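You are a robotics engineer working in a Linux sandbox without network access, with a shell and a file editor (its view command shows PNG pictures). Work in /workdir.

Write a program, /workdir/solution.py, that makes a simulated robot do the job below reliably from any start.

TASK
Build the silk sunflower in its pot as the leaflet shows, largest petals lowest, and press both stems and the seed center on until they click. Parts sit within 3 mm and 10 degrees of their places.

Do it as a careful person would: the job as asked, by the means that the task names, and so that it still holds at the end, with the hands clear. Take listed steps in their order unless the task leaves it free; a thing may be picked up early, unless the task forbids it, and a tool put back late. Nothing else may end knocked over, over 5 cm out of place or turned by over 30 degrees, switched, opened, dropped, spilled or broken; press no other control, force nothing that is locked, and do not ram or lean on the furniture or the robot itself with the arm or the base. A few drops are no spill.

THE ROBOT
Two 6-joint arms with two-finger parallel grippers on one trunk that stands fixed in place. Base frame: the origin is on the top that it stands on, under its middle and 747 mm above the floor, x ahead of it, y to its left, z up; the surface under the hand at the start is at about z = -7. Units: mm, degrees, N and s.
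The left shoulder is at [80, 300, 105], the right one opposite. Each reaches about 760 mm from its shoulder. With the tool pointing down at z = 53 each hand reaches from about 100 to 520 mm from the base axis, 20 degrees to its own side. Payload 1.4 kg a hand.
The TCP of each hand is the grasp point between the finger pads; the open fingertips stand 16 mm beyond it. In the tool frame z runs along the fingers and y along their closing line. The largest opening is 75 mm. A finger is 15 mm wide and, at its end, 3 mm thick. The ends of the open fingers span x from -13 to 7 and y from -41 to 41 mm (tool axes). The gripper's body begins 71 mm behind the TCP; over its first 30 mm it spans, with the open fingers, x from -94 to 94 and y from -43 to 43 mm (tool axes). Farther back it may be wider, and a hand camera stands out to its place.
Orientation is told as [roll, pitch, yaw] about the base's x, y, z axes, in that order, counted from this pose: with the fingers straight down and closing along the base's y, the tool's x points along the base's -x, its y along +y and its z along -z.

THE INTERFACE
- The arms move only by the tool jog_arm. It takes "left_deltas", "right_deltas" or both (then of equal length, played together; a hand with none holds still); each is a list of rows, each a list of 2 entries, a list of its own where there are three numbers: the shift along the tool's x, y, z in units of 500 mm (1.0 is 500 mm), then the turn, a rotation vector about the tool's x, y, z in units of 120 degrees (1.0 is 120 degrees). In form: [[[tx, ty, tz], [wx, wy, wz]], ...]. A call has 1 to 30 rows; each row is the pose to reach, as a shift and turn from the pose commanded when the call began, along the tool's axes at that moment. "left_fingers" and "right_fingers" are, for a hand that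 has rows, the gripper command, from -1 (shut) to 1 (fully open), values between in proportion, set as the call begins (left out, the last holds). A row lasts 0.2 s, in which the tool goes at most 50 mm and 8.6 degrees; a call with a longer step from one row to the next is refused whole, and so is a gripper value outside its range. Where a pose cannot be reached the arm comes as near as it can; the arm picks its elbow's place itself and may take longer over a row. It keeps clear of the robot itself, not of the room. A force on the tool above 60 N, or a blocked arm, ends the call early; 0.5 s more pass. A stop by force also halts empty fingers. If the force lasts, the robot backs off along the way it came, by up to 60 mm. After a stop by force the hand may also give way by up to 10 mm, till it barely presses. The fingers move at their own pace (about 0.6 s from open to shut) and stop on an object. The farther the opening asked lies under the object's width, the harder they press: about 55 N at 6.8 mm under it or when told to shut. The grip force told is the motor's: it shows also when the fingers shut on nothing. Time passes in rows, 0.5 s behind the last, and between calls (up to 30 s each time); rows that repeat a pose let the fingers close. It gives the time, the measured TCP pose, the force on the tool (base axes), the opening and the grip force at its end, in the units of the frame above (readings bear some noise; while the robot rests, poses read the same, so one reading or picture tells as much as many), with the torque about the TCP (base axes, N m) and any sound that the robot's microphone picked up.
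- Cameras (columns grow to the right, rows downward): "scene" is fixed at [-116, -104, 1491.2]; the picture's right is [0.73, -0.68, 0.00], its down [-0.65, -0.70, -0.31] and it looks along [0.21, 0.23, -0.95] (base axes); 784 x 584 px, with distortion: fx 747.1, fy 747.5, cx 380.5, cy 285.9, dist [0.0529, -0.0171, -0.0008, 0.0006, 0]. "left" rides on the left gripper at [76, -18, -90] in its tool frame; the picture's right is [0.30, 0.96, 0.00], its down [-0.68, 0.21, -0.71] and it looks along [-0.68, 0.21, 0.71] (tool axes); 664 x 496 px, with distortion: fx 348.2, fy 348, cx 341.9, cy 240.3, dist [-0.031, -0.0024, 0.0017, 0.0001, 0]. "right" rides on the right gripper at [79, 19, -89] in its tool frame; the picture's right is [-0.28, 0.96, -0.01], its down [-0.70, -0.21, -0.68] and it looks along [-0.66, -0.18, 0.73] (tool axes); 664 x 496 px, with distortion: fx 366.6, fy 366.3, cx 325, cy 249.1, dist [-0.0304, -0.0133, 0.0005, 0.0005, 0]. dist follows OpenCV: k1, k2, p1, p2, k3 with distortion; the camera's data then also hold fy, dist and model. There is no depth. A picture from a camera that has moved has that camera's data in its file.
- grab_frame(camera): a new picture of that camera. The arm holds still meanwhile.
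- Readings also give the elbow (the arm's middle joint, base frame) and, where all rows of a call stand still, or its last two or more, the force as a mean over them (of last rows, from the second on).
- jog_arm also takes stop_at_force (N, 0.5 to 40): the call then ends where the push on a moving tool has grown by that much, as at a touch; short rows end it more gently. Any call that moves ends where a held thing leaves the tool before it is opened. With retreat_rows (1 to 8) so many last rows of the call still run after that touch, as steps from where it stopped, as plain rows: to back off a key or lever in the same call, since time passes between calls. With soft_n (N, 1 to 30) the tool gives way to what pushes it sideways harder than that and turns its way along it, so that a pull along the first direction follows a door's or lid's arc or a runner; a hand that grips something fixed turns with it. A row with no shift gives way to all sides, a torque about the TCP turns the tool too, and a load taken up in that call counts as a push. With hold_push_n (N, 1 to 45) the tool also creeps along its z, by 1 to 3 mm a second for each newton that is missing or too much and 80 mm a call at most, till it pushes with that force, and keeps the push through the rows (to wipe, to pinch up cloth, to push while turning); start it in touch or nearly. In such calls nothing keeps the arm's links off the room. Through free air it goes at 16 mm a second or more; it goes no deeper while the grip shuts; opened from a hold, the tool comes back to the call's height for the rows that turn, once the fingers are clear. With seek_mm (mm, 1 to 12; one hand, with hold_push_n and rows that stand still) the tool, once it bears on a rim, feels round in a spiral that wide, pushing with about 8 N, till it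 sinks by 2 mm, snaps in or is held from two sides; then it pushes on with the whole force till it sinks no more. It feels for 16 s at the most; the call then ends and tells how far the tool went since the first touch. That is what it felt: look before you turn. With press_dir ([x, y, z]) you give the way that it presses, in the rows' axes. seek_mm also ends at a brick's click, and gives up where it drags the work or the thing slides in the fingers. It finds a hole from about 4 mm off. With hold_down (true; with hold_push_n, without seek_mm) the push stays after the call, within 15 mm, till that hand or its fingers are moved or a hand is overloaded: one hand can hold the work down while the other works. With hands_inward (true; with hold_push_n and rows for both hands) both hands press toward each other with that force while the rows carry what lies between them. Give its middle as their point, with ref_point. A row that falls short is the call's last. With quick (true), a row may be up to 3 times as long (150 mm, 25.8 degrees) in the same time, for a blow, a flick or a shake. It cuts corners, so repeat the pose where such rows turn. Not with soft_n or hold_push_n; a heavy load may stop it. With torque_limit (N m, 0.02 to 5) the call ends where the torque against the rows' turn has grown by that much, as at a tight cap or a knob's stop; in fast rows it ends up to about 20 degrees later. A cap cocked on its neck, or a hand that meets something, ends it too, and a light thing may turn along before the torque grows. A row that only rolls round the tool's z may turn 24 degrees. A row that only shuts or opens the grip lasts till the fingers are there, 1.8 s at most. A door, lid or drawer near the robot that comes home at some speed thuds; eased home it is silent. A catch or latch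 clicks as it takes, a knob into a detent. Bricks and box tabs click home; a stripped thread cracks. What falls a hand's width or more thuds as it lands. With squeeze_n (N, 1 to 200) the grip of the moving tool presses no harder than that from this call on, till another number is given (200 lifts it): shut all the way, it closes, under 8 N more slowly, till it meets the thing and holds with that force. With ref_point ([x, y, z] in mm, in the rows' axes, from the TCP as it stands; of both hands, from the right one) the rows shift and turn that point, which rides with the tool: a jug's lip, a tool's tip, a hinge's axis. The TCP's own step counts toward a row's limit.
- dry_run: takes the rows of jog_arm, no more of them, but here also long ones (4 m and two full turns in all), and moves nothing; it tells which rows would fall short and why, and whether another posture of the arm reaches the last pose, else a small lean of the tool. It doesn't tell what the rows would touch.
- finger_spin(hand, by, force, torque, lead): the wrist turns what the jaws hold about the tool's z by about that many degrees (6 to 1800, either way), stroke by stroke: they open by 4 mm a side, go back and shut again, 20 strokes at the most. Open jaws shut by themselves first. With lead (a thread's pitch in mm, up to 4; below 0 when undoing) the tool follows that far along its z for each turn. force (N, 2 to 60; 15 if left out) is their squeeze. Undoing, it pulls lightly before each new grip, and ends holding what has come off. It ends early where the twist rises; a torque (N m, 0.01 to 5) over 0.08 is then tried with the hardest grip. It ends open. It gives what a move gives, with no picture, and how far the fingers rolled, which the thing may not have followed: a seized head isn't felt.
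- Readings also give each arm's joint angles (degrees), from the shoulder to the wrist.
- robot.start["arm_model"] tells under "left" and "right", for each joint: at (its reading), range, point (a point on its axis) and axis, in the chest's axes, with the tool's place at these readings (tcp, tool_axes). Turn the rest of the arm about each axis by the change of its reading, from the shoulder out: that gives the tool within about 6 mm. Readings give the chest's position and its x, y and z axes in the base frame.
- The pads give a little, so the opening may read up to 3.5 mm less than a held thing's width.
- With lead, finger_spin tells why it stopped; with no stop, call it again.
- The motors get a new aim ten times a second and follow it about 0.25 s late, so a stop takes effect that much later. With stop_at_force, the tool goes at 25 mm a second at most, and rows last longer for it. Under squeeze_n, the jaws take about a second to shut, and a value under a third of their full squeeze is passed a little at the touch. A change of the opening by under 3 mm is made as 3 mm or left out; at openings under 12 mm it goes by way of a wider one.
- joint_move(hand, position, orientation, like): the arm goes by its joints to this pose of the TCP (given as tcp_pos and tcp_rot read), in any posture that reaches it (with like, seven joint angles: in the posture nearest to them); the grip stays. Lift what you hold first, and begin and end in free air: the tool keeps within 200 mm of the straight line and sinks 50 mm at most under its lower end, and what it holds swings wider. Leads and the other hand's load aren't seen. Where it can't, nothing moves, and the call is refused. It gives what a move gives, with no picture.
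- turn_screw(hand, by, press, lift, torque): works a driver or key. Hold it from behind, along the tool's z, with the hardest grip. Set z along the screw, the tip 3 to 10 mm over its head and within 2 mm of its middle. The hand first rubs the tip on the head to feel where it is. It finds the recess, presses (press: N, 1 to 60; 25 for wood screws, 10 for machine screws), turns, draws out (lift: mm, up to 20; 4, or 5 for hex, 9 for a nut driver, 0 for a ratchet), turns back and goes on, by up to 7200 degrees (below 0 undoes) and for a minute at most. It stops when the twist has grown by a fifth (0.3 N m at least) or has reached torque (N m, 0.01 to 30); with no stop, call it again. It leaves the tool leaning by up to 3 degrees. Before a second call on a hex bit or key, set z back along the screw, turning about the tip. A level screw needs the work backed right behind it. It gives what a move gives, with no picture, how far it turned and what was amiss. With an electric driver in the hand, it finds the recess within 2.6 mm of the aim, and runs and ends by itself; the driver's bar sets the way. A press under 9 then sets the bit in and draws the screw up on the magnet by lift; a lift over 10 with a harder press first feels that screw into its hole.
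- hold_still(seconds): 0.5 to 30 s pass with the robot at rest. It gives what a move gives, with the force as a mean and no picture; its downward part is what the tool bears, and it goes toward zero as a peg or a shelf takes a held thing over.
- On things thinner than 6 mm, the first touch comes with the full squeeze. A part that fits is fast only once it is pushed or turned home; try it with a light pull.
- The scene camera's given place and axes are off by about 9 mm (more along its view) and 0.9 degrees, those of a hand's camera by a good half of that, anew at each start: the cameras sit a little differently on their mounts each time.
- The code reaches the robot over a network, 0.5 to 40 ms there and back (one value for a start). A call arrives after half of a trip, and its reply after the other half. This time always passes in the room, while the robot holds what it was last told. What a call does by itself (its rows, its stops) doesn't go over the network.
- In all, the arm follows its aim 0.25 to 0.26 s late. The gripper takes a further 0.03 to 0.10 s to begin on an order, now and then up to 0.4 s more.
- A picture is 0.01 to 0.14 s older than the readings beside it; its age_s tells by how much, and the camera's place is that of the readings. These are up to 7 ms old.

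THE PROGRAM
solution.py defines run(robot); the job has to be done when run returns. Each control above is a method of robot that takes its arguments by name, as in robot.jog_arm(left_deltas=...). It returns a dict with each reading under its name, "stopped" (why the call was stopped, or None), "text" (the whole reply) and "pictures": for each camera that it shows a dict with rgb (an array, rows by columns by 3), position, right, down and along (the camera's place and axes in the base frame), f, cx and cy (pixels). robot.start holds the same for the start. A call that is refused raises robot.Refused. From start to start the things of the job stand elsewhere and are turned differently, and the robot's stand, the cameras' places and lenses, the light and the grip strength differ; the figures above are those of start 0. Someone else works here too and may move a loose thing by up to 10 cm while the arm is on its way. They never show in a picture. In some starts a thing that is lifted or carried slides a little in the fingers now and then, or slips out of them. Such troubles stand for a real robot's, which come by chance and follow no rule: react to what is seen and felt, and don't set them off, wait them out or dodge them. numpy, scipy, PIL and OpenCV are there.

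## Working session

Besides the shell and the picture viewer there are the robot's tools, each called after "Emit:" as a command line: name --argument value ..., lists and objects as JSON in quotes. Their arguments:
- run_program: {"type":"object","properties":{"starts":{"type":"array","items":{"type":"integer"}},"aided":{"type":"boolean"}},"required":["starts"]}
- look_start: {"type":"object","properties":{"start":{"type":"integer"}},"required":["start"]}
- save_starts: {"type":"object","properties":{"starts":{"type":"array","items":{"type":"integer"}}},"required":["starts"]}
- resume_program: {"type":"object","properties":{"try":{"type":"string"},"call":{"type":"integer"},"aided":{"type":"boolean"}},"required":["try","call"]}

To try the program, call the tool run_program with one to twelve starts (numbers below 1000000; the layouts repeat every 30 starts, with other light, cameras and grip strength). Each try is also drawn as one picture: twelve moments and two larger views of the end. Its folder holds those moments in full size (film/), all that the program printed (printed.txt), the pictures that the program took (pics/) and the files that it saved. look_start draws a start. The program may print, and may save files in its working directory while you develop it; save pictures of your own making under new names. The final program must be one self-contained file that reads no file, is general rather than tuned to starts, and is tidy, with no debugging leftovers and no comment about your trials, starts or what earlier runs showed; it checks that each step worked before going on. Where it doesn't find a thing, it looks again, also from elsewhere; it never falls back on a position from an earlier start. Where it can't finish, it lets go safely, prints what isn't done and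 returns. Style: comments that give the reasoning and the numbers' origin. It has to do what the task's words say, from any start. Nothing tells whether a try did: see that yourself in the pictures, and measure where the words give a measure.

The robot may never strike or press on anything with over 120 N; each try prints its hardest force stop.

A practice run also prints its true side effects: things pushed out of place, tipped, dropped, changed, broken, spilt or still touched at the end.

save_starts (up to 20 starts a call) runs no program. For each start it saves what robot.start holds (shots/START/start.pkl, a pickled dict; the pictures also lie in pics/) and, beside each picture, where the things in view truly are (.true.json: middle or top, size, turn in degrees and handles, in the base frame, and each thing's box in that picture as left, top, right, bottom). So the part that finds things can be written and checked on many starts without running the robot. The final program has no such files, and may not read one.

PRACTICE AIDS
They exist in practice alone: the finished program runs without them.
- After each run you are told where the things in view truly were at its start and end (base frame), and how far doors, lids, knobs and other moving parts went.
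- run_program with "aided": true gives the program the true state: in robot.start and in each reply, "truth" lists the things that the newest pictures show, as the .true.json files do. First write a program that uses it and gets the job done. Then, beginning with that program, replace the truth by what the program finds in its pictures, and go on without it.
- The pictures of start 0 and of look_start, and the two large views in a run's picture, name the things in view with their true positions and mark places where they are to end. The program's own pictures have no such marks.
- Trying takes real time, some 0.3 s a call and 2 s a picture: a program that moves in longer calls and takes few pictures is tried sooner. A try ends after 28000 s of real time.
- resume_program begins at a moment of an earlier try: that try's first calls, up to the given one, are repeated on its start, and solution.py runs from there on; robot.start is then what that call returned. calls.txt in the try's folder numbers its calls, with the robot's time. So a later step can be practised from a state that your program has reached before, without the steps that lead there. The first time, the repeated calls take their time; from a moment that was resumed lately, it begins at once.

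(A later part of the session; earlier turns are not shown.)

```bash
cd /workdir && cat dev/src/10_math.py dev/src/20_kin.py dev/src/30_room.py dev/src/40_arm.py
```

```text
from functools import lru_cache

import cv2
import numpy as np
from scipy import ndimage
from scipy.spatial.transform import Rotation

UP = np.array([0.0, 0.0, 1.0])
TOOL_DOWN = np.diag([-1.0, 1.0, -1.0])  # tool axes at roll = pitch = yaw = 0


class Trouble(Exception):
    """A step did not work out; the message says what was seen or felt."""


class Lost(Trouble):
    """Trying again would not help."""


def turn(degrees):
    """Rotation matrix (or matrices) of a rotation vector in degrees."""
    return Rotation.from_rotvec(np.radians(np.asarray(degrees, float))).as_matrix()


def turn_of(matrix):
    return np.degrees(Rotation.from_matrix(matrix).as_rotvec())


def unit(v):
    return v / np.maximum(np.linalg.norm(v, axis=-1, keepdims=True), 1e-9)


def norm(v):
    return np.linalg.norm(v, axis=-1)


def wrap(degrees):
    return (degrees + 180.0) % 360.0 - 180.0


def level(bearing):
    """Level unit vector(s) at a bearing in degrees."""
    a = np.radians(bearing)
    return np.stack([np.cos(a), np.sin(a), 0 * a], -1)


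def bearing_of(v):
    return np.degrees(np.arctan2(v[..., 1], v[..., 0]))


def at_height(p, z):
    return np.array([p[0], p[1], z], float)


def tool_axes(yaw, lean):
    """Fingers swung from straight down toward the bearing `yaw`; the closing line stays level."""
    return turn(np.multiply.outer(yaw, UP)) @ turn(np.multiply.outer(lean, [0, -1, 0])) @ TOOL_DOWN


def swing(a, b):
    """The shortest turn that takes the unit vector a to b."""
    axis = np.cross(a, b)
    return turn(unit(axis) * np.degrees(np.arctan2(norm(axis), a @ b)))


# ---------------------------------------------------------------------------------------------
# Arm geometry. Lengths and ranges are those of robot.start["arm_model"], turned to the posture
# with the upper arm upright and the tool pointing down. The left arm mirrors the right one.
# ---------------------------------------------------------------------------------------------
SIDES = {"left": 1.0, "right": -1.0}
REAL_JOINTS = [0, 1, 3, 4, 5, 6]  # the third of the seven readings is a dummy
UPRIGHT = np.array([0.0, 0.0, 90.0, 90.0, 90.0, 0.0])
RANGES = np.array([[-148, 173], [-88, 118], [18, 175], [-88, 88], [2, 178], [-118, 118]], float)
LINKS = np.array([[0, 0, 64], [20, 0, 41], [0, 0, 264], [245, 0, 60], [0, 0, -74], [0, 0, 0]], float)
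WRIST_TO_TCP = np.array([44.0, 0.0, 166.3])  # tool axes
STIFFNESS = np.array([80.0, 80, 80, 10, 10, 10])  # N m per radian, from the torque told against the lag


def foot_of(side):
    return np.array([60.0, 300.0 * side, 0.0])


def chain(side, q):
    """Joint origins, joint axes, link frames and the tool pose for rows of joint angles."""
    q = np.atleast_2d(q)
    axes = np.array([[0, 0, -side], [0, 1, 0], [0, 1, 0], [0, 1, 0], [side, 0, 0], [0, 0, side]], float)
    p, R = np.tile(foot_of(side), (len(q), 1)), np.eye(3)[None]
    origins, frames = [], []
    for link, axis, angle in zip(LINKS, axes, (q - UPRIGHT).T):
        p = p + R @ link
        R = R @ turn(angle[:, None] * axis)
        origins.append(p)
        frames.append(R)
    origins, frames = np.stack(origins, 1), np.stack(frames, 1)
    R = R @ TOOL_DOWN
    return origins, np.einsum("nkij,kj->nki", frames, axes), frames, p + R @ WRIST_TO_TCP, R


def forward(side, q):
    p, R = chain(side, q)[3:]
    return (p[0], R[0]) if np.ndim(q) == 1 else (p, R)


def inverse(side, p, R):
    """Joint angles with the elbow up; NaN where out of reach. Axes 5 and 6 cross in the arm's plane."""
    wrist = p - R @ WRIST_TO_TCP - foot_of(side)
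    heading = bearing_of(wrist)
    M = turn(np.multiply.outer(-heading, UP)) @ R @ TOOL_DOWN
    pitch, roll = np.arctan2(M[..., 0, 2], M[..., 2, 2]), np.arctan2(M[..., 1, 0], M[..., 1, 1])
    sideways = -np.arcsin(np.clip(M[..., 1, 2], -1, 1))
    shoulder, upper, fore, drop = LINKS[0] + LINKS[1], LINKS[2, 2], LINKS[3], -LINKS[4, 2]
    out = norm(wrist[..., :2]) - shoulder[0] + drop * np.sin(pitch)
    high = wrist[..., 2] - shoulder[2] + drop * np.cos(pitch)
    span = np.hypot(out, high)
    cosine = (upper ** 2 + span ** 2 - fore @ fore) / (2 * upper * span)
    lift = np.arctan2(out, high) - np.arccos(np.where(np.abs(cosine) <= 1, cosine, np.nan))
    slope = np.arctan2(fore[2], fore[0]) - np.arctan2(high - upper * np.cos(lift), out - upper * np.sin(lift))
    angles = [-side * np.radians(heading), lift, slope - lift, pitch - slope, side * sideways, side * roll]
    return UPRIGHT + np.degrees(np.stack(angles, -1))


def joint_room(q):
    """Degrees left to the nearest joint stop; below zero where the posture is out of reach."""
    return np.nan_to_num(np.minimum(q - RANGES[:, 0], RANGES[:, 1] - q).min(-1), nan=-999.0)


def jacobian(side, q):
    """Shift of the TCP (mm) and turn of the tool (degrees) for one degree of each joint."""
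    origins, axes, _, p, _ = chain(side, q)
    return np.vstack([np.radians(np.cross(axes[0], p[0] - origins[0])).T, axes[0].T])


def push_offsets(side, q, spot, force):
    """How far (degrees) the motors must aim past q for the tool point `spot` to push with `force`."""
    origins, axes, _, p, R = chain(side, q)
    moment = np.cross(((p + (R @ spot[..., None])[..., 0])[:, None] - origins) / 1000, force)
    return np.degrees((moment * axes).sum(2) / STIFFNESS).reshape(np.shape(q))


def steady(side, q):
    """Whether the arm's weight holds the shoulder to its usual side of the gear play."""
    return gravity_torque(side, q)[..., 1] > 0.3


def gravity_torque(side, q):
    """Torque of the arm's own weight at each joint (N m), from rough link masses."""
    origins, axes, _, _, R = chain(side, q)
    masses = [(1.4, 1, origins[:, 1:3].mean(1)), (1.0, 2, origins[:, 2:4].mean(1)),
              (0.5, 3, origins[:, 4]), (0.9, 5, origins[:, 4] + R @ [5.0, 0.0, 70.0])]
    torque = np.zeros(origins.shape[:2])
    for kg, last, middle in masses:
        moment = np.cross((middle[:, None] - origins) / 1000, -9.8 * kg * UP)
        torque[:, :last + 1] += (moment * axes).sum(2)[:, :last + 1]
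    return torque if np.ndim(q) > 1 else torque[0]


# ---------------------------------------------------------------------------------------------
# Keeping clear: the arm is a set of balls, everything else a few simple solids.
# ---------------------------------------------------------------------------------------------
class Post:
    """An upright cylinder."""

    def __init__(self, place, radius, low, high):
        self.place, self.radius, self.low, self.high = np.array(place[:2], float), radius, low, high

    def distance(self, points):
        out = norm(points[..., :2] - self.place) - self.radius
        over = np.maximum(points[..., 2] - self.high, self.low - points[..., 2])
        return np.hypot(np.maximum(out, 0), np.maximum(over, 0)) + np.minimum(np.maximum(out, over), 0)


class Box:
    def __init__(self, middle, axes, half):
        self.middle, self.axes, self.half = np.array(middle, float), axes, np.array(half, float)

    def distance(self, points):
        out = np.abs((points - self.middle) @ self.axes) - self.half
        return norm(np.maximum(out, 0)) + np.minimum(out.max(-1), 0)


class Balls:
    def __init__(self, middles, radii):
        self.middles, self.radii = middles, radii

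    def distance(self, points):
        square = (points ** 2).sum(-1)[..., None] - 2 * points @ self.middles.T + (self.middles ** 2).sum(1)
        return (np.sqrt(np.maximum(square, 0)) - self.radii).min(-1)


class Plane:
    """Everything behind a plane whose normal points to the free side."""

    def __init__(self, normal, offset):
        self.normal, self.offset = np.array(normal, float), offset

    def distance(self, points):
        return points @ self.normal - self.offset


def distance_to(solids, points):
    return np.min([solid.distance(points) for solid in solids], 0)


# The robot's own fixed parts: the mast between the arms, the arms' feet and foot plates.
STAND = ([Post([0, 0], 62, -20, 130), Post([-15, 0], 50, 130, 900)]
         + [Post(foot_of(side), 48, -20, 135) for side in SIDES.values()]
         + [Box(foot_of(side) + [0, 0, 8], np.eye(3), [38, 102, 16]) for side in SIDES.values()])

# Rows of x, y, z, radius in the tool frame, read off pictures of one hand taken by the other.
# A finger's y counts outward from its pad. The fingertips have to come close to things, so their
# balls are SAFE_GAP smaller than they are.
SAFE_GAP = 7.0
FINGER_BALLS = np.array([[0, 1.5, 11, -3], [-2, 2, 4, 0], [-5, 3, -5, 3], [-10, 5, -18, 10], [-3, 9, -33, 12],
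                         [-28, 8, -30, 13], [-4, 15, -54, 17], [-32, 13, -52, 18], [-60, 12, -56, 17],
                         [-88, 10, -58, 14]], float)
BODY_BALLS = np.array([[x, y, -78, 20] for x in (-10, -44, -80) for y in (-28, 0, 28)]
                      + [[-44, 0, z, 33] for z in (-105, -135, -165)]
                      + [[x, 0, -118 + x / 10, 12] for x in (0, 25, 50)], float)
CAMERA_BALL = np.array([5.0, 0.0, -16.0, 19.0])  # the housing, from the told place of the lens


def hand_balls(opening, camera):
    fingers = [(FINGER_BALLS + [0, opening / 2, 0, 0]) * [1, sign, 1, 1] for sign in (1, -1)]
    return np.vstack([CAMERA_BALL + [*camera, 0], *fingers, BODY_BALLS])


def arm_balls(arm, q, hand):
    """Middles (postures, balls, 3) and radii: the hand's balls, then wrist, forearm and upper arm."""
    origins, _, frames, p, R = chain(arm.side, q)
    middles = [p[:, None] + hand[:, :3] @ R.transpose(0, 2, 1),
               (origins[:, 4] + frames[:, 3] @ [65.0, 0, 0])[:, None], origins[:, 3:4]]
    radii = [hand[:, 3], [40, 45]]
    for start, end, first, radius in ((2, 3, 0.0, 42.0), (1, 2, 0.5, 32.0)):
        share = np.linspace(first, 0.85, 5)[:, None]
        middles.append(origins[:, start, None] * (1 - share) + origins[:, end, None] * share)
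        radii.append(np.full(5, radius))
    return (np.concatenate(middles, 1) - arm.foot) @ arm.tilt.T + arm.foot, np.concatenate(radii)


def clearance(arm, q, hand, solids):
    """Least gap (mm) for each posture."""
    middles, radii = arm_balls(arm, q, hand)
    count = len(hand)
    own = norm(middles[:, :count, None] - middles[:, None, -5:]) - radii[:count, None] - radii[-5:]
    return np.min([own.min((1, 2)),
                   # The robot's own guard stops it well before the camera meets the shoulder.
                   Post(arm.foot, 85, 60, 170).distance(middles[:, 0]) - radii[0],
                   (distance_to(solids, middles) - radii).min(1)], 0)


# How far (mm) the hand moves for one degree of each joint, roughly; spaces the checks on a path.
JOINT_STRIDE = np.array([7.0, 7.0, 6.5, 4.0, 3.0, 2.0])


def between(a, b, stride):
    count = int(norm((b - a) * JOINT_STRIDE) / stride) + 2
    return a + np.linspace(0, 1, count)[:, None] * (b - a)


def find_path(start, goal, gap_at, margin, rng):
    """Joint waypoints that keep `margin`; near an end that has less, as much as that end has."""
    ends = np.array([start, goal])
    end_gaps = np.minimum(gap_at(ends), margin) - 2

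    def free(a, b):
        q = between(a, b, 12)
        away = norm((q[:, None] - ends) * JOINT_STRIDE)
        return bool(np.all(gap_at(q) >= np.minimum((end_gaps + 0.15 * away).min(1), margin)))

    if free(start, goal):
        return [goal]
    low = np.maximum(np.minimum(start, goal) - [25, 45, 45, 40, 10, 10], RANGES[:, 0] + 6)
    high = np.minimum(np.maximum(start, goal) + [25, 10, 25, 25, 10, 10], RANGES[:, 1] - 6)
    trees = [[[start]], [[goal]]]  # each node is kept as its way from the root
    for attempt in range(1500):
        grown, other = trees[attempt % 2], trees[1 - attempt % 2]
        aim = rng.uniform(low, high)
        way = min(grown, key=lambda w: norm((w[-1] - aim) * JOINT_STRIDE))
        step = aim - way[-1]
        node = way[-1] + step * min(1.0, rng.uniform(40, 250) / norm(step * JOINT_STRIDE))
        if not upright_enough(node) or not free(way[-1], node):
            continue
        grown.append(way + [node])
        for meet in sorted(other, key=lambda w: norm((w[-1] - node) * JOINT_STRIDE))[:2]:
            if free(node, meet[-1]):
                path = way + [node] + meet[::-1]
                return straighten(path[::-1] if attempt % 2 else path, free)
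    raise Trouble("no clear way for the arm")


def upright_enough(q):
    """The fingers point down or ahead, and the wrist stays in front of the arm's foot."""
    pitch = 180 - q[..., 1:4].sum(-1)
    return (pitch > -15) & (pitch < 70) & (chain(1.0, q * [0, 1, 1, 1, 1, 1])[0][:, 4, 0] > 120)


def straighten(path, free):
    out, here = [], 0
    while here < len(path) - 1:
        here = next(k for k in range(len(path) - 1, here, -1) if k == here + 1 or free(path[here], path[k]))
        out.append(path[here])
    return out


# ---------------------------------------------------------------------------------------------
# One arm: what its readings mean, and how to bring it somewhere.
# ---------------------------------------------------------------------------------------------
# A link lies at its motor's reading plus an offset (new at each start), a sag under the arm's
# weight and half the gear play behind the last motion. These numbers come from camera fits.
SAG = np.array([0.0, 0.046, 0.055, 0.29, 0.87, 1.0])  # degrees per N m
PLAY = np.array([0.135, 0.015, 0.0, 0.0, 0.06, 0.035])  # degrees; weight holds joints 2 to 4 to one side
FOOT_TILT = np.array([0.0, -1.05, 0.0])  # the first joint's axis leans back against the table
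FULL_OPENING = 75.0
ROW_MM, ROW_DEGREES = 32.0, 7.0  # well under the limits of 50 mm and 8.6 degrees
TOUCH_LAG = 1.8  # degrees; friction alone leaves a joint up to 1.3 behind, so this is a push of 2 to 4 N


class Arm:
    def __init__(self, rig, name):
        self.rig, self.name, self.side = rig, name, SIDES[name]
        self.foot = foot_of(self.side)
        self.offset, self.sag, self.play = np.zeros(6), SAG.copy(), np.zeros(6)
        self.tilt = turn(FOOT_TILT)
        self.reading = None
        self.opening = FULL_OPENING  # as last ordered
        self.held = None  # a Thing in the tool frame
        self.source = None  # the held thing as it lay on the table
        self.way_out = None  # the height to which the hand has to rise straight before it travels
        self.note(rig.robot.start)
        self.command = p, R = forward(self.side, self.reading)
        picture = rig.robot.start["pictures"][name]
        self.told_mount = R.T @ (picture["position"] - p), R.T @ camera_axes(picture)
        self.mount = self.told_mount
        self.rest = self.reading  # where it waits while the other arm works

    def note(self, reply):
        """Merge the rounded pose and joint readings, and follow the play in the gears."""
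        name = self.name
        q = np.array(reply[name + "_joint angles"], float)[REAL_JOINTS]
        p, R = forward(self.side, q)
        told = Rotation.from_euler("xyz", reply[name + "_tcp_rot"], degrees=True).as_matrix() @ TOOL_DOWN
        misfit = np.r_[reply[name + "_tcp_pos"] - p, turn_of(told @ R.T), np.zeros(6)]
        q = q + np.linalg.lstsq(np.vstack([jacobian(self.side, q), np.eye(6)]), misfit, rcond=None)[0]
        if self.reading is not None:
            self.play = np.clip(self.play - (q - self.reading), -PLAY, PLAY)
        self.reading = q
        self.force = np.array(reply.get(name + "_mean force", reply[name + "_force"]), float)
        self.width = float(reply[name + "_gripper_width"])

    def true_joints(self, reading, play=0.0):
        return reading + self.offset + self.sag * gravity_torque(self.side, reading) + play

    def reading_for(self, q):
        return 2 * q - self.true_joints(q)

    def pose_at(self, q):
        p, R = forward(self.side, q)
        return (p - self.foot) @ self.tilt.T + self.foot, self.tilt @ R

    @property
    def q(self):
        return self.true_joints(self.reading, self.play)

    @property
    def pose(self):
        return self.pose_at(self.q)

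    @property
    def lag(self):
        return inverse(self.side, *self.command) - self.reading

    def point(self, spot):
        p, R = self.pose
        return p + R @ spot

    def solve(self, p, R):
        """True joint angles for tool poses, and the degrees that the motors have left to a stop."""
        q = inverse(self.side, (p - self.foot) @ self.tilt + self.foot, self.tilt.T @ R)
        q = np.where(np.isnan(q), -360.0, q)
        return q, joint_room(self.reading_for(q))

    def reach(self, p, R):
        q, room = self.solve(p, R)
        if np.min(room) < 0.3:
            raise Trouble("a pose is out of the %s arm's reach" % self.name)
        return q

    def heading(self, point):
        return bearing_of(point - self.foot)

    def load(self):
        return np.zeros((0, 4)) if self.held is None else self.held.balls()

    def hand(self, opening=0.0):
        return np.vstack([hand_balls(max(self.width, self.opening, opening), self.told_mount[0]), self.load()])

    def balls(self, q):
        middles, radii = arm_balls(self, q, self.hand())
        return middles[0], radii

    def gaps(self, q, hand, without=()):
        return clearance(self, q, hand, self.rig.solids(self, without) + self.rig.bounds(without))

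    def choose_rest(self):
        """Folded up, and swung as far outward as the room allows."""
        headings = self.side * np.arange(60.0, -21, -10)
        q = inverse(self.side, self.foot + 215 * level(headings) + 310 * UP, tool_axes(headings, 42.0))
        gaps = clearance(self, q, self.hand(FULL_OPENING), [*self.rig.fixed.values(), *self.rig.bounds()])
        self.rest = q[np.argmax(np.minimum(gaps, 50).round())]

    def send(self, poses, opening=None, **options):
        """Command tool poses as the motors read them, 30 rows at most."""
        p0, R0 = self.command
        rows = [[(R0.T @ (p - p0) / 500).tolist(), (turn_of(R0.T @ R) / 120).tolist()] for p, R in poses]
        if opening is not None:
            self.opening = min(opening, FULL_OPENING)
            options[self.name + "_fingers"] = 2 * self.opening / FULL_OPENING - 1
        try:
            reply = self.rig.note(self.rig.robot.jog_arm(**{self.name + "_deltas": rows}, **options))
        except self.rig.robot.Refused as refusal:
            raise Trouble("a move was refused (%s)" % refusal) from refusal
        if reply["stopped"] or "out of reach" in reply["text"]:
            self.command = forward(self.side, self.reading)
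            raise Trouble("the %s arm fell short (%s)" % (self.name, reply["stopped"] or "out of reach"))
        self.command = poses[-1]
        # A joint that turned back within the call has its play on the side of its last long stretch.
        joints = inverse(self.side, *map(np.array, zip(*poses)))
        for q in joints:
            self.play = np.where(np.abs(joints[-1] - q) > 1.5, PLAY * np.sign(q - joints[-1]), self.play)

    def drive(self, corners, speed=1.0, opening=None):
        """Go through motor postures, easing in and out, and come to rest."""
        corners = [inverse(self.side, *self.command), *corners]
        fine = np.vstack([between(a, b, 3) for a, b in zip(corners, corners[1:])])
        p, R = forward(self.side, fine)
        turned = norm(turn_of(R[1:] @ R[:-1].transpose(0, 2, 1)))
        effort = np.r_[0, np.cumsum(np.maximum(norm(np.diff(p, axis=0)) / ROW_MM, turned / ROW_DEGREES))] / speed
        pace = np.r_[0.35, 0.8, np.ones(max(int(np.ceil(effort[-1] - 2.15)), 0)), 0.75, 0.25, 0.0]
        marks = np.cumsum(pace) / pace.sum() * effort[-1]
        poses = list(zip(*forward(self.side, np.stack([np.interp(marks, effort, joint) for joint in fine.T], 1))))
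        for first in range(0, len(poses), 30):
            self.send(poses[first:first + 30], opening if first == 0 else None)

    def travel(self, q, opening=None, margin=25.0):
        """Go to a true posture round whatever is in the way."""
        self.withdraw()
        hand = self.hand(opening or 0.0)
        path = find_path(self.q, q, lambda x: self.gaps(x, hand), margin, self.rig.rng)
        self.drive([self.reading_for(q) for q in path], 1.0 if self.held is None else 0.7, opening)
        # Friction leaves the tool to either side of its command, so over many free moves the
        # readings also tell where the command lies.
        (p, R), (p1, R1) = self.command, forward(self.side, self.reading)
        self.command = p + 0.1 * (p1 - p), turn(0.1 * turn_of(R1 @ R.T)) @ R

    def approach(self, p, R, opening=None):
        """Go to a pose from which the hand will work straight down."""
        self.travel(self.reach(p, R), opening)
        self.way_out = p[2]

    def withdraw(self):
        if self.way_out is not None:
            p, R = self.pose
            heights = np.linspace(p[2], max(self.way_out, p[2]), 12)
            room = self.solve(p + (heights - p[2])[:, None] * UP, np.tile(R, (12, 1, 1)))[1]
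            top = heights[max(np.cumprod(room > 0.5).sum() - 1, 0)]
            if top > p[2] + 3:
                self.line(at_height(p, top), R)
            self.way_out = None

    def line(self, p, R=None, speed=0.4, opening=None):
        """Go straight to a true tool pose."""
        p0, R0 = self.pose
        turning = np.zeros(3) if R is None else turn_of(R @ R0.T)
        shares = np.linspace(0, 1, int(max(norm(p - p0) / 10, norm(turning) / 5)) + 2)[1:, None]
        self.drive(self.reading_for(self.reach(p0 + shares * (p - p0), turn(shares * turning) @ R0)), speed, opening)

    def nudge(self, shift):
        p, R = self.pose_at(self.true_joints(inverse(self.side, *self.command)))
        self.send([forward(self.side, self.reading_for(self.reach(p + shift, R)))])

    def centre(self, spot, goal, within=0.45):
        """Bring the tool point `spot` over the goal. The joints stick and slip, so it takes tries."""
        for attempt in range(14):
            error = goal - self.point(spot)
            if norm(error[:2]) < within + 0.03 * attempt and abs(error[2]) < 2.0:
                return
            self.nudge(error * [0.7, 0.7, 0.4])

    def creep(self, spot, goal, step=2.0, slack=0.0):
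        """Move `spot` straight down or up to the goal, steering by the readings; False if it is held up.

        Errors under `slack` are let be: once a part is on its peg, the peg knows better.
        """
        way = np.sign(goal[2] - self.point(spot)[2])
        for _ in range(int(abs(goal[2] - self.point(spot)[2]) / step) + 25):
            error = goal - self.point(spot)
            if way * error[2] < 0.6:
                return True
            if np.abs(self.lag).max() > TOUCH_LAG:
                break
            aside = error[:2] * 0.7 * max(1 - slack / max(norm(error[:2]), 1e-6), 0)
            self.nudge(np.r_[np.clip(aside, -2, 2), way * np.clip(0.6 * way * error[2], 0.8, step)])
        return False

    def relax(self):
        """Take the push off: command the place where the tool is."""
        self.drive([self.reading], 0.4)

    def fingers(self, opening, squeeze=None):
        self.send([self.command] * 7, opening, **({} if squeeze is None else {"squeeze_n": squeeze}))

    def look(self):
        return View(self.rig.picture(self.name), self)
```

```bash
cd /workdir && cat dev/src/50_view.py dev/src/66_spot.py dev/src/70_rig.py dev/src/74_survey.py
```

```text
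# ---------------------------------------------------------------------------------------------
# Pictures
# ---------------------------------------------------------------------------------------------
# A whole finger and its carriage as faces n . (x, y from the pad, z) <= d, to tell what they hide.
FINGER_FACES = [np.array([[0, -1, 0, 0], [0, 0, 1, 15], [1, 0, 0.06, 6.8], [-0.8, 0, 0.6, 14], [0, 0.95, 0.3, 7.2]]),
                np.array([[0, 0, 1, -62], [1, 0, 0, 15], [-1, 0, 0, 100]], float)]


def behind_fingers(eye, points, opening, margin=1.2):
    """Whether the fingers cut the lines from the eye to the points (all in the tool frame)."""
    hidden = np.zeros(points.shape[:-1], bool)
    for sign in (1, -1):
        for faces in FINGER_FACES:
            normals = faces[:, :3] * [1, sign, 1]
            closing = (points - eye) @ normals.T + 1e-9
            share = (faces[:, 3] + margin + faces[:, 1] * opening / 2 - normals @ eye) / closing
            enter, leave = np.where(closing < 0, share, 0).max(-1), np.where(closing > 0, share, 1).min(-1)
            hidden |= np.maximum(enter, 0) < np.minimum(leave, 1)
    return hidden


def camera_axes(picture):
    u, _, v = np.linalg.svd(np.array([picture["right"], picture["down"], picture["along"]], float).T)
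    return u @ v


class View:
    """A picture with its lens and its camera's place; for a hand camera, the calibrated place."""

    def __init__(self, picture, arm=None):
        self.rgb = np.ascontiguousarray(picture["rgb"][..., :3], np.uint8)
        self.smooth = cv2.GaussianBlur(self.rgb.astype(np.float32), (0, 0), 0.6)
        self.focal = np.array([picture["f"], picture.get("fy", picture["f"])], float)
        self.centre = np.array([picture["cx"], picture["cy"]], float)
        self.dist = np.array(picture.get("dist", np.zeros(5)), float)
        self.place, self.axes = np.array(picture["position"], float), camera_axes(picture)
        self.arm = arm
        if arm is not None:
            R = self.axes @ arm.told_mount[1].T
            self.reading = inverse(arm.side, self.place - R @ arm.told_mount[0], R)
            self.play, self.width = arm.play.copy(), arm.width
            self.relocate()

    def relocate(self):
        arm = self.arm
        self.tool = p, R = arm.pose_at(arm.true_joints(self.reading, self.play))
        self.place, self.axes = p + R @ arm.mount[0], R @ arm.mount[1]

    def bend(self, xy):
        k1, k2, p1, p2, k3 = self.dist
        x, y = xy[..., 0], xy[..., 1]
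        r2 = np.minimum(x * x + y * y, 2.5)  # the polynomial folds back far outside the picture
        k = 1 + r2 * (k1 + r2 * (k2 + r2 * k3))
        return np.stack([x * k + 2 * p1 * x * y + p2 * (r2 + 2 * x * x),
                         y * k + 2 * p2 * x * y + p1 * (r2 + 2 * y * y)], -1)

    def pixels(self, points):
        c = (points - self.place) @ self.axes
        return self.bend(c[..., :2] / np.maximum(c[..., 2:], 1e-3 * norm(c)[..., None])) * self.focal + self.centre

    def flat(self, pixels):
        """Where a pinhole camera with unit focal length would show these pixels."""
        seen = (np.asarray(pixels, float) - self.centre) / self.focal
        xy = seen
        for _ in range(6):
            xy = xy + seen - self.bend(xy)
        return xy

    def rays(self, pixels):
        xy = self.flat(pixels)
        return unit(np.concatenate([xy, np.ones_like(xy[..., :1])], -1) @ self.axes.T)

    def on_level(self, pixels, z):
        rays = self.rays(pixels)
        return self.place + rays * ((z - self.place[2]) / np.minimum(rays[..., 2:], -1e-3))

    def inside(self, pixels, border=2):
        high = np.array(self.rgb.shape[1::-1]) - 1 - border
        return np.all((pixels >= border) & (pixels <= high), -1)

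    def shows(self, points):
        """Whether points lie in the picture and are not hidden by this hand's fingers."""
        shown = self.inside(self.pixels(points), 5)
        if self.arm is not None:
            p, R = self.tool
            shown &= ~behind_fingers(self.arm.mount[0], (points - p) @ R, self.width)
        return shown

    def zoom(self, point):
        """Pixels per mm at a point."""
        return self.focal[0] / max((point - self.place) @ self.axes[:, 2], 1.0)




# ---------------------------------------------------------------------------------------------
# Spotting: a picture is laid flat on the table, and each part's outline is tried on its colour.
# ---------------------------------------------------------------------------------------------
CELL, FINE = 10.0, 2.5  # mm; what is hidden is worked out on the coarse map, shapes on the fine one
MAP = np.stack(np.meshgrid(np.arange(-150, 801, CELL), np.arange(-1000, 1001, CELL), [0.0], indexing="ij"), -1)[:, :, 0]


def disc(radius, x=0.0):
    return x, 0, x, 0, radius


# For each colour: hue and saturation (with the table as grey), the heights between which it is
# seen, the overlap that a true match has, and the outlines of the things of that colour as
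# strokes: from x, y to x, y, and half the width.
COLOURS = [((56, 88), (0.28, 0.85), (63.5,), 0.89, {POT: (disc(45.5),)}),
           ((12, 46), (0.22, 0.72), (3.0, 32.0), 0.72, {BLOCK: tuple((-48, y, 48, y, 14.5) for y in (-14, 0, 14))}),
           ((2, 46), (0.3, 0.85), (2.0, 14.0), 0.92, {SEED: (disc(24.5),)}),
           ((28, 58), (0.72, 1.0), (4.0,), 0.94, {LARGE: (disc(67),), MIDDLE: (disc(56.5),), SMALL: (disc(45.5),)}),
           ((-28, 11), (0.36, 1.0), (7.0,), 0.62,
            {BOW: (disc(14), (-36, 0, 36, 0, 11), (0, 0, 20, -34, 6), (0, 0, -20, -34, 6))}),
           ((88, 155), (0.26, 1.0), (7.0,), 0.82,
            {CALYX: (disc(38),), LEAF: (disc(13), (0, 0, 85, 0, 6), disc(26, 47), disc(19, 62), disc(12, 74))})]
LOOK_ALIKE = {kind: set(kinds) for kinds in [STEMS] + [colour[-1] for colour in COLOURS] for kind in kinds}


def grey_of(views):
    """The colour that a camera gives the grey table: the brighter half of what lies between the arms."""
    cells = MAP[25:55:2, 70:131:2].reshape(-1, 3)
    colours = np.vstack([colours_at(view, view.pixels(cells))[view.shows(cells)] for view in views])
    return np.median(colours[colours.min(1) >= np.median(colours.min(1))], 0)


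def in_sight(eye, points, solids):
    """Whether no solid stands between the eye and points on the table; flat things do not count."""
    sight = (eye - points)[..., None, :]
    passing = points[..., None, :] + np.minimum(np.arange(0.0, 480, 16), norm(sight))[..., None] * unit(sight)
    return np.all((distance_to(solids, passing) > 7) | (passing[..., 2] < points[..., None, 2] + 26), -1)


def finer(coarse):
    return cv2.resize(coarse.astype(np.float32), None, fx=CELL / FINE, fy=CELL / FINE)


def colour_map(view, mask, heights, solids):
    """Fine maps of where the colour is, and of where it could have been seen."""
    on, seen = 1.0, 1.0
    for z in heights:
        points = MAP + z * UP
        pixels, shown = view.pixels(points), view.shows(points) & (unit(view.place - points)[..., 2] > 0.2)
        coloured = cv2.remap(mask, finer(pixels), None, cv2.INTER_LINEAR) > 0.5
        near = shown & ndimage.maximum_filter(coloured[2::4, 2::4], 13)
        for cells in np.array_split(np.argwhere(near), near.sum() // 1000 + 1):
            shown[tuple(cells.T)] = in_sight(view.place, points[tuple(cells.T)], solids)
        on, seen = on * coloured, seen * (finer(shown) > 0.99)
    # Closing fills the gaps between the sepals, in the bow's loops and behind the stems.
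    on = cv2.morphologyEx(np.float32(on * seen), cv2.MORPH_CLOSE, cv2.getStructuringElement(cv2.MORPH_ELLIPSE, (5, 5)))
    return np.float32(on * seen), np.float32(seen)


@lru_cache(maxsize=1000)
def stencils(strokes, facing, scale):
    """An outline's inside and a band round it, on the fine map, with the origin in the middle."""
    strokes = np.array(strokes, float) * scale
    steps = np.arange(-44, 45) * FINE
    points = np.stack(np.meshgrid(steps, steps, indexing="ij"), -1) @ turn([0, 0, facing])[:2, :2]
    start, run = strokes[:, :2], strokes[:, 2:4] - strokes[:, :2]
    off = points[:, :, None] - start
    along = np.clip((off * run).sum(-1) / ((run ** 2).sum(1) + 1e-9), 0, 1)
    out = (norm(off - along[..., None] * run) - strokes[:, 4]).min(-1)
    return np.float32(out <= 0), np.float32((out > 0) & (out < 14))


def matches(on, seen, strokes, scale):
    """The best places of one outline on a piece of the map: cell, facing, overlap, share in sight."""
    facings = np.arange(0.0, 360, 6) if len(strokes) > 1 else np.zeros(1)
    overlaps, wholes = [], []
    for facing in facings:
        inside, band = stencils(strokes, facing, scale)
        hit, spill, shown, around = (cv2.filter2D(a, -1, b, borderType=cv2.BORDER_CONSTANT)
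                                     for a in (on, seen) for b in (inside, band))
        overlaps.append(hit / (0.3 * inside.sum() + 0.7 * shown + spill))
        wholes.append((shown + around) / (inside.sum() + band.sum()))
    overlap, turned = np.max(overlaps, 0), np.argmax(overlaps, 0)
    return [(np.array([i, j]), facings[turned[i, j]], overlap[i, j], wholes[turned[i, j]][i, j])
            for i, j in np.argwhere((overlap > 0.35) & (overlap == ndimage.maximum_filter(overlap, 15)))]


class Sighting:
    """A thing in one picture: its overlap against a true match's, and the share of it in sight."""

    def __init__(self, thing, score, whole):
        self.thing, self.score, self.whole = thing, score, whole


def spot(view, grey, table, scale, solids):
    """What a picture seems to show, the best match first."""
    hue, saturation, _ = cv2.split(cv2.cvtColor(view.smooth / np.float32(grey), cv2.COLOR_RGB2HSV))
    found = []
    for (first, last), (pale, full), heights, usual, outlines in COLOURS:
        mask = np.float32(((hue - first) % 360 < last - first) & (saturation > pale) & (saturation <= full))
        on, seen = colour_map(view, mask, table + scale * np.array(heights), solids)
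        for patch in ndimage.find_objects(ndimage.label(cv2.blur(on, (15, 15)) > 0.25)[0]):
            window = tuple(slice(max(s.start - 24, 0), s.stop + 24) for s in patch)
            for kind, strokes in outlines.items():
                for cell, facing, overlap, whole in matches(on[window], seen[window], strokes, scale):
                    place = MAP[0, 0, :2] + FINE * (cell + [s.start for s in window] + 0.5) - CELL / 2
                    thing = Thing(kind, at_height(place, table + scale * kind.tall), turn([0, 0, facing]), scale)
                    found.append(Sighting(thing, overlap / usual, whole))
    kept = []  # outlines compete for a place
    for match in sorted(found, key=lambda match: -match.score):
        if match.score > 0.6 and all(norm(match.thing.middle - other.thing.middle) > 55 for other in kept):
            kept.append(match)
    return kept


class Rig:
    """Both arms and what is known of the table."""

    def __init__(self, robot):
        self.robot, self.rng = robot, np.random.default_rng(0)
        self.table, self.scale = -7.0, 1.0  # until the pot is measured
        self.headroom = 0.0  # how high over the table the arms stay while things on it are unknown
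        self.wall = 0.0  # how far to the left the room is known to be free
        self.fixed = {}  # solids to keep clear of, by name
        self.loose = []  # the things that wait on the table
        self.flower = []  # the pot and the parts on it, from the bottom up
        self.hints = []  # things that were glimpsed, to be looked at better when they are needed
        self.places = [foot_of(side) for side in SIDES.values()]  # points known to be on the table
        self.grey = {}  # the table's colour by arm; None stands for the scene camera
        self.unchecked = None  # a part that is on its peg and has yet to be inspected
        self.facing, self.planned = 0.0, False  # the bearing of the bow's right loop, and whether it is chosen
        self.clicks = 0  # heard since the present part came over its peg
        self.working = None
        self.arms = [Arm(self, name) for name in SIDES]

    def listen(self, reply):
        heard = reply["text"].partition("heard:")[2]
        self.clicks += "snap" in heard or "click" in heard
        return reply

    def note(self, reply):
        for arm in self.arms:
            arm.note(reply)
        return self.listen(reply)

    def picture(self, camera):
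        return self.listen(self.robot.grab_frame(camera=camera))["pictures"][camera]

    def other(self, arm):
        return self.arms[1 - self.arms.index(arm)]

    def retire(self, arm):
        if norm((arm.q - arm.rest) * JOINT_STRIDE) > 50:
            self.working = arm
            arm.travel(arm.rest, margin=35)

    def use(self, arm):
        """One arm works at a time; the other one rests."""
        self.retire(self.other(arm))
        self.working = arm
        return arm

    def widen(self, wall):
        self.wall = max(self.wall, wall)
        for arm in self.arms:
            arm.choose_rest()

    def solids(self, arm=None, without=()):
        """What stands in an arm's way, or will once it is that arm's turn."""
        solids = STAND + list(self.fixed.values())
        if arm is not None:
            other = self.other(arm)
            middles, radii = other.balls(other.q if arm is self.working else other.rest)
            solids = solids + [Balls(middles, radii + 12)]
        return solids + [solid for thing in self.loose + self.flower if thing not in without for solid in thing.solids()]

    def bounds(self, handled=()):
        """The table and the wall. A part that is handled tells best how low the table lies under it."""
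        table = min([self.table + self.headroom] + [thing.p[2] - thing.kind.tall * thing.scale for thing in handled])
        return [Plane(UP, table), Plane([0, -1, 0], -self.wall)]

    def waiting(self, kind):
        return [thing for thing in self.loose if thing.kind is kind]


# ---------------------------------------------------------------------------------------------
# Looking the table over from above
# ---------------------------------------------------------------------------------------------
def high_postures(arm):
    """Many safe postures well over the table, with their tool poses."""
    rng, count = arm.rig.rng, 6000
    headings = rng.uniform(-105, 105, count)
    p = arm.foot + level(headings) * rng.uniform(130, 450, (count, 1)) + rng.uniform(150, 350, (count, 1)) * UP
    R = tool_axes(headings + rng.uniform(-100, 100, count), rng.uniform(-25, 50, count))
    R = R @ turn(rng.uniform([-20, 0, -30], [20, 0, 30], (count, 3)))
    q, room = arm.solve(p, R)
    good = np.flatnonzero((room > 6) & upright_enough(q) & steady(arm.side, q))
    good = good[np.concatenate([arm.gaps(q[chunk], arm.hand(FULL_OPENING)) > 38 for chunk in np.array_split(good, 10)])]
    if not len(good):
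        raise Trouble("no room over the table for the %s arm" % arm.name)
    return q[good], p[good], R[good]


def varied_views(arm, middle, count):
    """Pictures that all look toward one place, with the joints as different as can be."""
    q, p, R = high_postures(arm)
    toward = (unit(middle - p - R @ arm.mount[0]) * (R @ arm.mount[1][:, 2])).sum(1)
    q, chosen = q[np.argsort(-np.minimum(toward, np.cos(np.radians(33))), kind="stable")[:6 * count]], [0]
    while len(chosen) < count:
        chosen.append(norm(q[:, None] - q[chosen]).min(1).argmax())
    views = []
    while chosen:
        arm.travel(q[chosen.pop(norm((q[chosen] - arm.q) * JOINT_STRIDE).argmin())], FULL_OPENING, margin=35)
        views.append(arm.look())
    return views


def leaflet_box(specks, rng):
    """The leaflet's printed face holds most of the specks. Its bare rim is 25 mm wide, its prop 165 deep."""
    near = specks[np.all((specks > [280, -900, 25]) & (specks < [1000, 900, 330]), 1)]
    if len(near) < 60:
        raise Trouble("the leaflet was not seen")
    a, b, c = near[rng.integers(len(near), size=(3, 300))]
    normals = np.cross(b - a, c - a)
    on = np.abs(near @ normals.T - (a * normals).sum(1)) < 4 * norm(normals)
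    face = near[on[:, on.sum(0).argmax()]]
    inward = np.linalg.svd(face - face.mean(0), full_matrices=False)[2][2]
    inward *= np.sign(inward[0])
    across = unit(np.cross(UP, inward))
    axes = np.stack([inward, across, np.cross(inward, across)], 1)
    low, high = np.sort(face @ axes, 0)[[1, -2]] + [[0, -38, -150], [165, 38, 22]]
    return Box(axes @ (low + high) / 2, axes, (high - low) / 2)


def first_look(rig):
    """Calibrate the arms, find the leaflet and take hints from the scene camera.

    Nothing is known yet, so the table counts as full: things up to 115 mm high anywhere, the
    leaflet leaning back from about the hands' starting line, and the wall just beside the left
    arm's foot plate.
    """
    rig.headroom = 122.0
    scenes = [View(rig.robot.start["pictures"]["scene"])]
    rig.fixed = {"leaflet": Box([600, -145, 55], turn([0, 22, 0]), [185, 605, 165]),
                 "scene camera": Balls(scenes[0].place[None], np.array([90.0]))}
    middles, radii = rig.arms[0].balls(rig.arms[0].q)
    rig.widen(max(440.0, (middles[:, 1] + radii).max() + 10))
    for arm in rig.arms:
        p, _ = arm.pose
        arm.line(p - 60 * level(arm.heading(p)) + 50 * UP, tool_axes(arm.heading(p), 10))
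        rig.retire(arm)
    views = []
    for count in (16, 10, 10):
        for arm in rig.arms:
            scenes.append(View(rig.picture("scene")))
            views += varied_views(rig.use(arm), np.array([570.0, -70, 120]), count)
        try:
            rig.fixed["leaflet"] = leaflet_box(calibrate(rig.arms, views), rig.rng)
            break
        except Trouble as trouble:
            print("More pictures are needed:", trouble)
    else:
        raise Trouble("the arms could not be calibrated")
    scenes.append(View(rig.picture("scene")))
    rig.grey = {arm: grey_of([view for view in views + scenes if view.arm is arm]) for arm in (*rig.arms, None)}
    for scene in scenes:
        take_in(rig, scene, [])


def overview(rig, points, weights):
    """A picture from above of as many of the points as can be, and how well it shows each (0 to 1)."""
    choices = []
    for arm in rig.arms:
        q, p, R = (column[:700] for column in high_postures(arm))
        places = (p + R @ arm.mount[0])[:, None]
        # Near and steep is best.
        sight = (in_frame(arm, (points - p[:, None]) @ R, 6.0) * unit(places - points)[..., 2] ** 2
                 * np.minimum(380 / norm(places - points), 1))
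        for k in np.argsort(-sight @ weights)[:max(1500 // len(points), 5)]:
            clear = sight[k] * in_sight(places[k], points, rig.solids(arm))
            choices.append((clear @ weights * (1.15 if arm is rig.working else 1), arm, q[k], clear))
    _, arm, q, clear = max(choices, key=lambda choice: choice[0])
    rig.use(arm).travel(q, FULL_OPENING, margin=35)
    return arm.look(), clear


def lacking(rig, kinds):
    known = [thing.kind for thing in rig.loose + rig.flower]
    return {kind for kind in kinds if known.count(kind) < kinds.count(kind)}


def take_in(rig, view, kinds):
    """Note what a picture shows: sure things of the kinds that are asked for, and hints.

    The scene camera's place is off by centimetres, and seen aslant a part's height stretches its
    outline; so only a hand camera's steep view of a whole thing is sure.
    """
    hints = []
    for match in spot(view, rig.grey[view.arm], rig.table, rig.scale, rig.solids(view.arm)):
        thing, kind = match.thing, match.thing.kind
        if view.arm is not None and match.score > (0.86 if kind in (SEED, BLOCK) else 0.7):
            rig.widen(thing.p[1] + kind.reach + 30)  # the room goes on that far at least
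        if any(norm(thing.middle - other.middle) < 30 for other in rig.loose if other.kind in LOOK_ALIKE[kind]):
            continue
        sure = view.arm is not None and unit(view.place - thing.p)[2] > 0.66 and match.score > 0.86 and match.whole > 0.85
        if not sure or kind not in lacking(rig, kinds):
            hints.append(thing)
            continue
        rig.places.append(thing.middle)
        (rig.flower if kind is POT else rig.loose).append(thing)
        if kind is BLOCK:
            rig.loose += [stem_in(thing, hole, LOWER) for hole in STEM_HOLES]  # until they are told apart
    rig.hints = hints + rig.hints


def search(rig, kinds):
    """Look until things of all these kinds are known: where there are hints, else all over the table."""
    around = np.array([radius * level(a) for radius in (25, 70, 115) for a in range(0, 360, 45)])
    cells = MAP[::7, ::7].reshape(-1, 3)
    cells = cells[np.min([norm(cells - arm.foot) for arm in rig.arms], 0) < 700]
    seen, tried = np.zeros(len(cells)), []
    for _ in range(50):
        wanted = lacking(rig, kinds)
        if not wanted:
            return

        def news(hint):
            """How far a hint lies from the known things that it could be; less after each look at it."""
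            alike = [norm(hint.middle - thing.middle) for thing in rig.loose if thing.kind in LOOK_ALIKE[hint.kind]]
            looks = sum(norm(hint.middle - place) < 40 for place in tried)
            return min(alike + [130.0]) * 0.4 ** looks * bool(LOOK_ALIKE[hint.kind] & wanted)

        if max(map(news, rig.hints), default=0) < 35:
            take_in(rig, View(rig.picture("scene")), kinds)
        hint = max(rig.hints, key=news, default=None)
        if hint is not None and news(hint) >= 35:
            tried.append(hint.middle)
            view, _ = overview(rig, at_height(hint.middle, hint.p[2]) + around, np.repeat([3.0, 3.0, 1.0], 8))
        else:
            view, clear = overview(rig, cells, np.exp(-4 * seen))
            seen += clear
            tried = tried[1:]  # in time, each hint gets another look
        take_in(rig, view, kinds)
    raise Lost("not found: " + ", ".join(kind.name for kind in lacking(rig, kinds)))


def stem_in(block, hole, kind):
    return Thing(kind, block.p + block.scale * (block.R @ hole + (kind.tall - BLOCK.tall) * UP), np.eye(3), block.scale)


def nearest_arm(rig, thing):
    """The arm that has a thing nearest to the middle of its reach."""
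    return rig.use(min(rig.arms, key=lambda arm: abs(norm(thing.middle - arm.foot) - 330)))


def tell_stems(rig, block):
    """See which of the stems that still wait stands in which hole."""
    arm, guessed = nearest_arm(rig, block), [thing for thing in rig.loose if thing.kind in STEMS]
    kinds = [kind for kind in ORDER[len(rig.flower):] if kind in STEMS]
    ways = [[stem_in(block, hole, kind) for hole, kind in zip(holes, kinds)] for holes in (STEM_HOLES, STEM_HOLES[::-1])]
    views, scores = [], np.zeros(2)
    while len(views) < 2 or np.ptp(scores) < 0.3:
        if len(views) == 4:
            raise Missing(block)
        views.append(look_at(arm, block.p + 32 * UP, (42.0, 34.0), 190.0, 30.0, views, guessed))
        scores += [np.mean([fit_thing(stem, views[-1:], 10.0).share for stem in way]) for way in ways]
    rig.loose = [thing for thing in rig.loose if thing not in guessed] + ways[scores.argmax()]


def take_stock(rig):
    """Find whatever is still needed and not known. The tall things come first, for the arms' sake."""
    needed = [kind for kind in ORDER if kind not in STEMS]
    new_block = not rig.waiting(BLOCK) and UPPER in ORDER[len(rig.flower):]
    if not rig.flower:
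        search(rig, [POT, BLOCK])
        rig.headroom = 25.0
        pot, block = rig.flower[0], rig.waiting(BLOCK)[0]
        measure(nearest_arm(rig, pot), pot, 3, sizing=True)
        rig.scale, rig.table = pot.scale, pot.p[2] - POT.tall * pot.scale
        block.scale, block.p[2], new_block = rig.scale, rig.table + BLOCK.tall * rig.scale, True
    search(rig, needed + [BLOCK] * new_block)
    rig.headroom = 0.0
    if new_block:
        tell_stems(rig, rig.waiting(BLOCK)[0])
```

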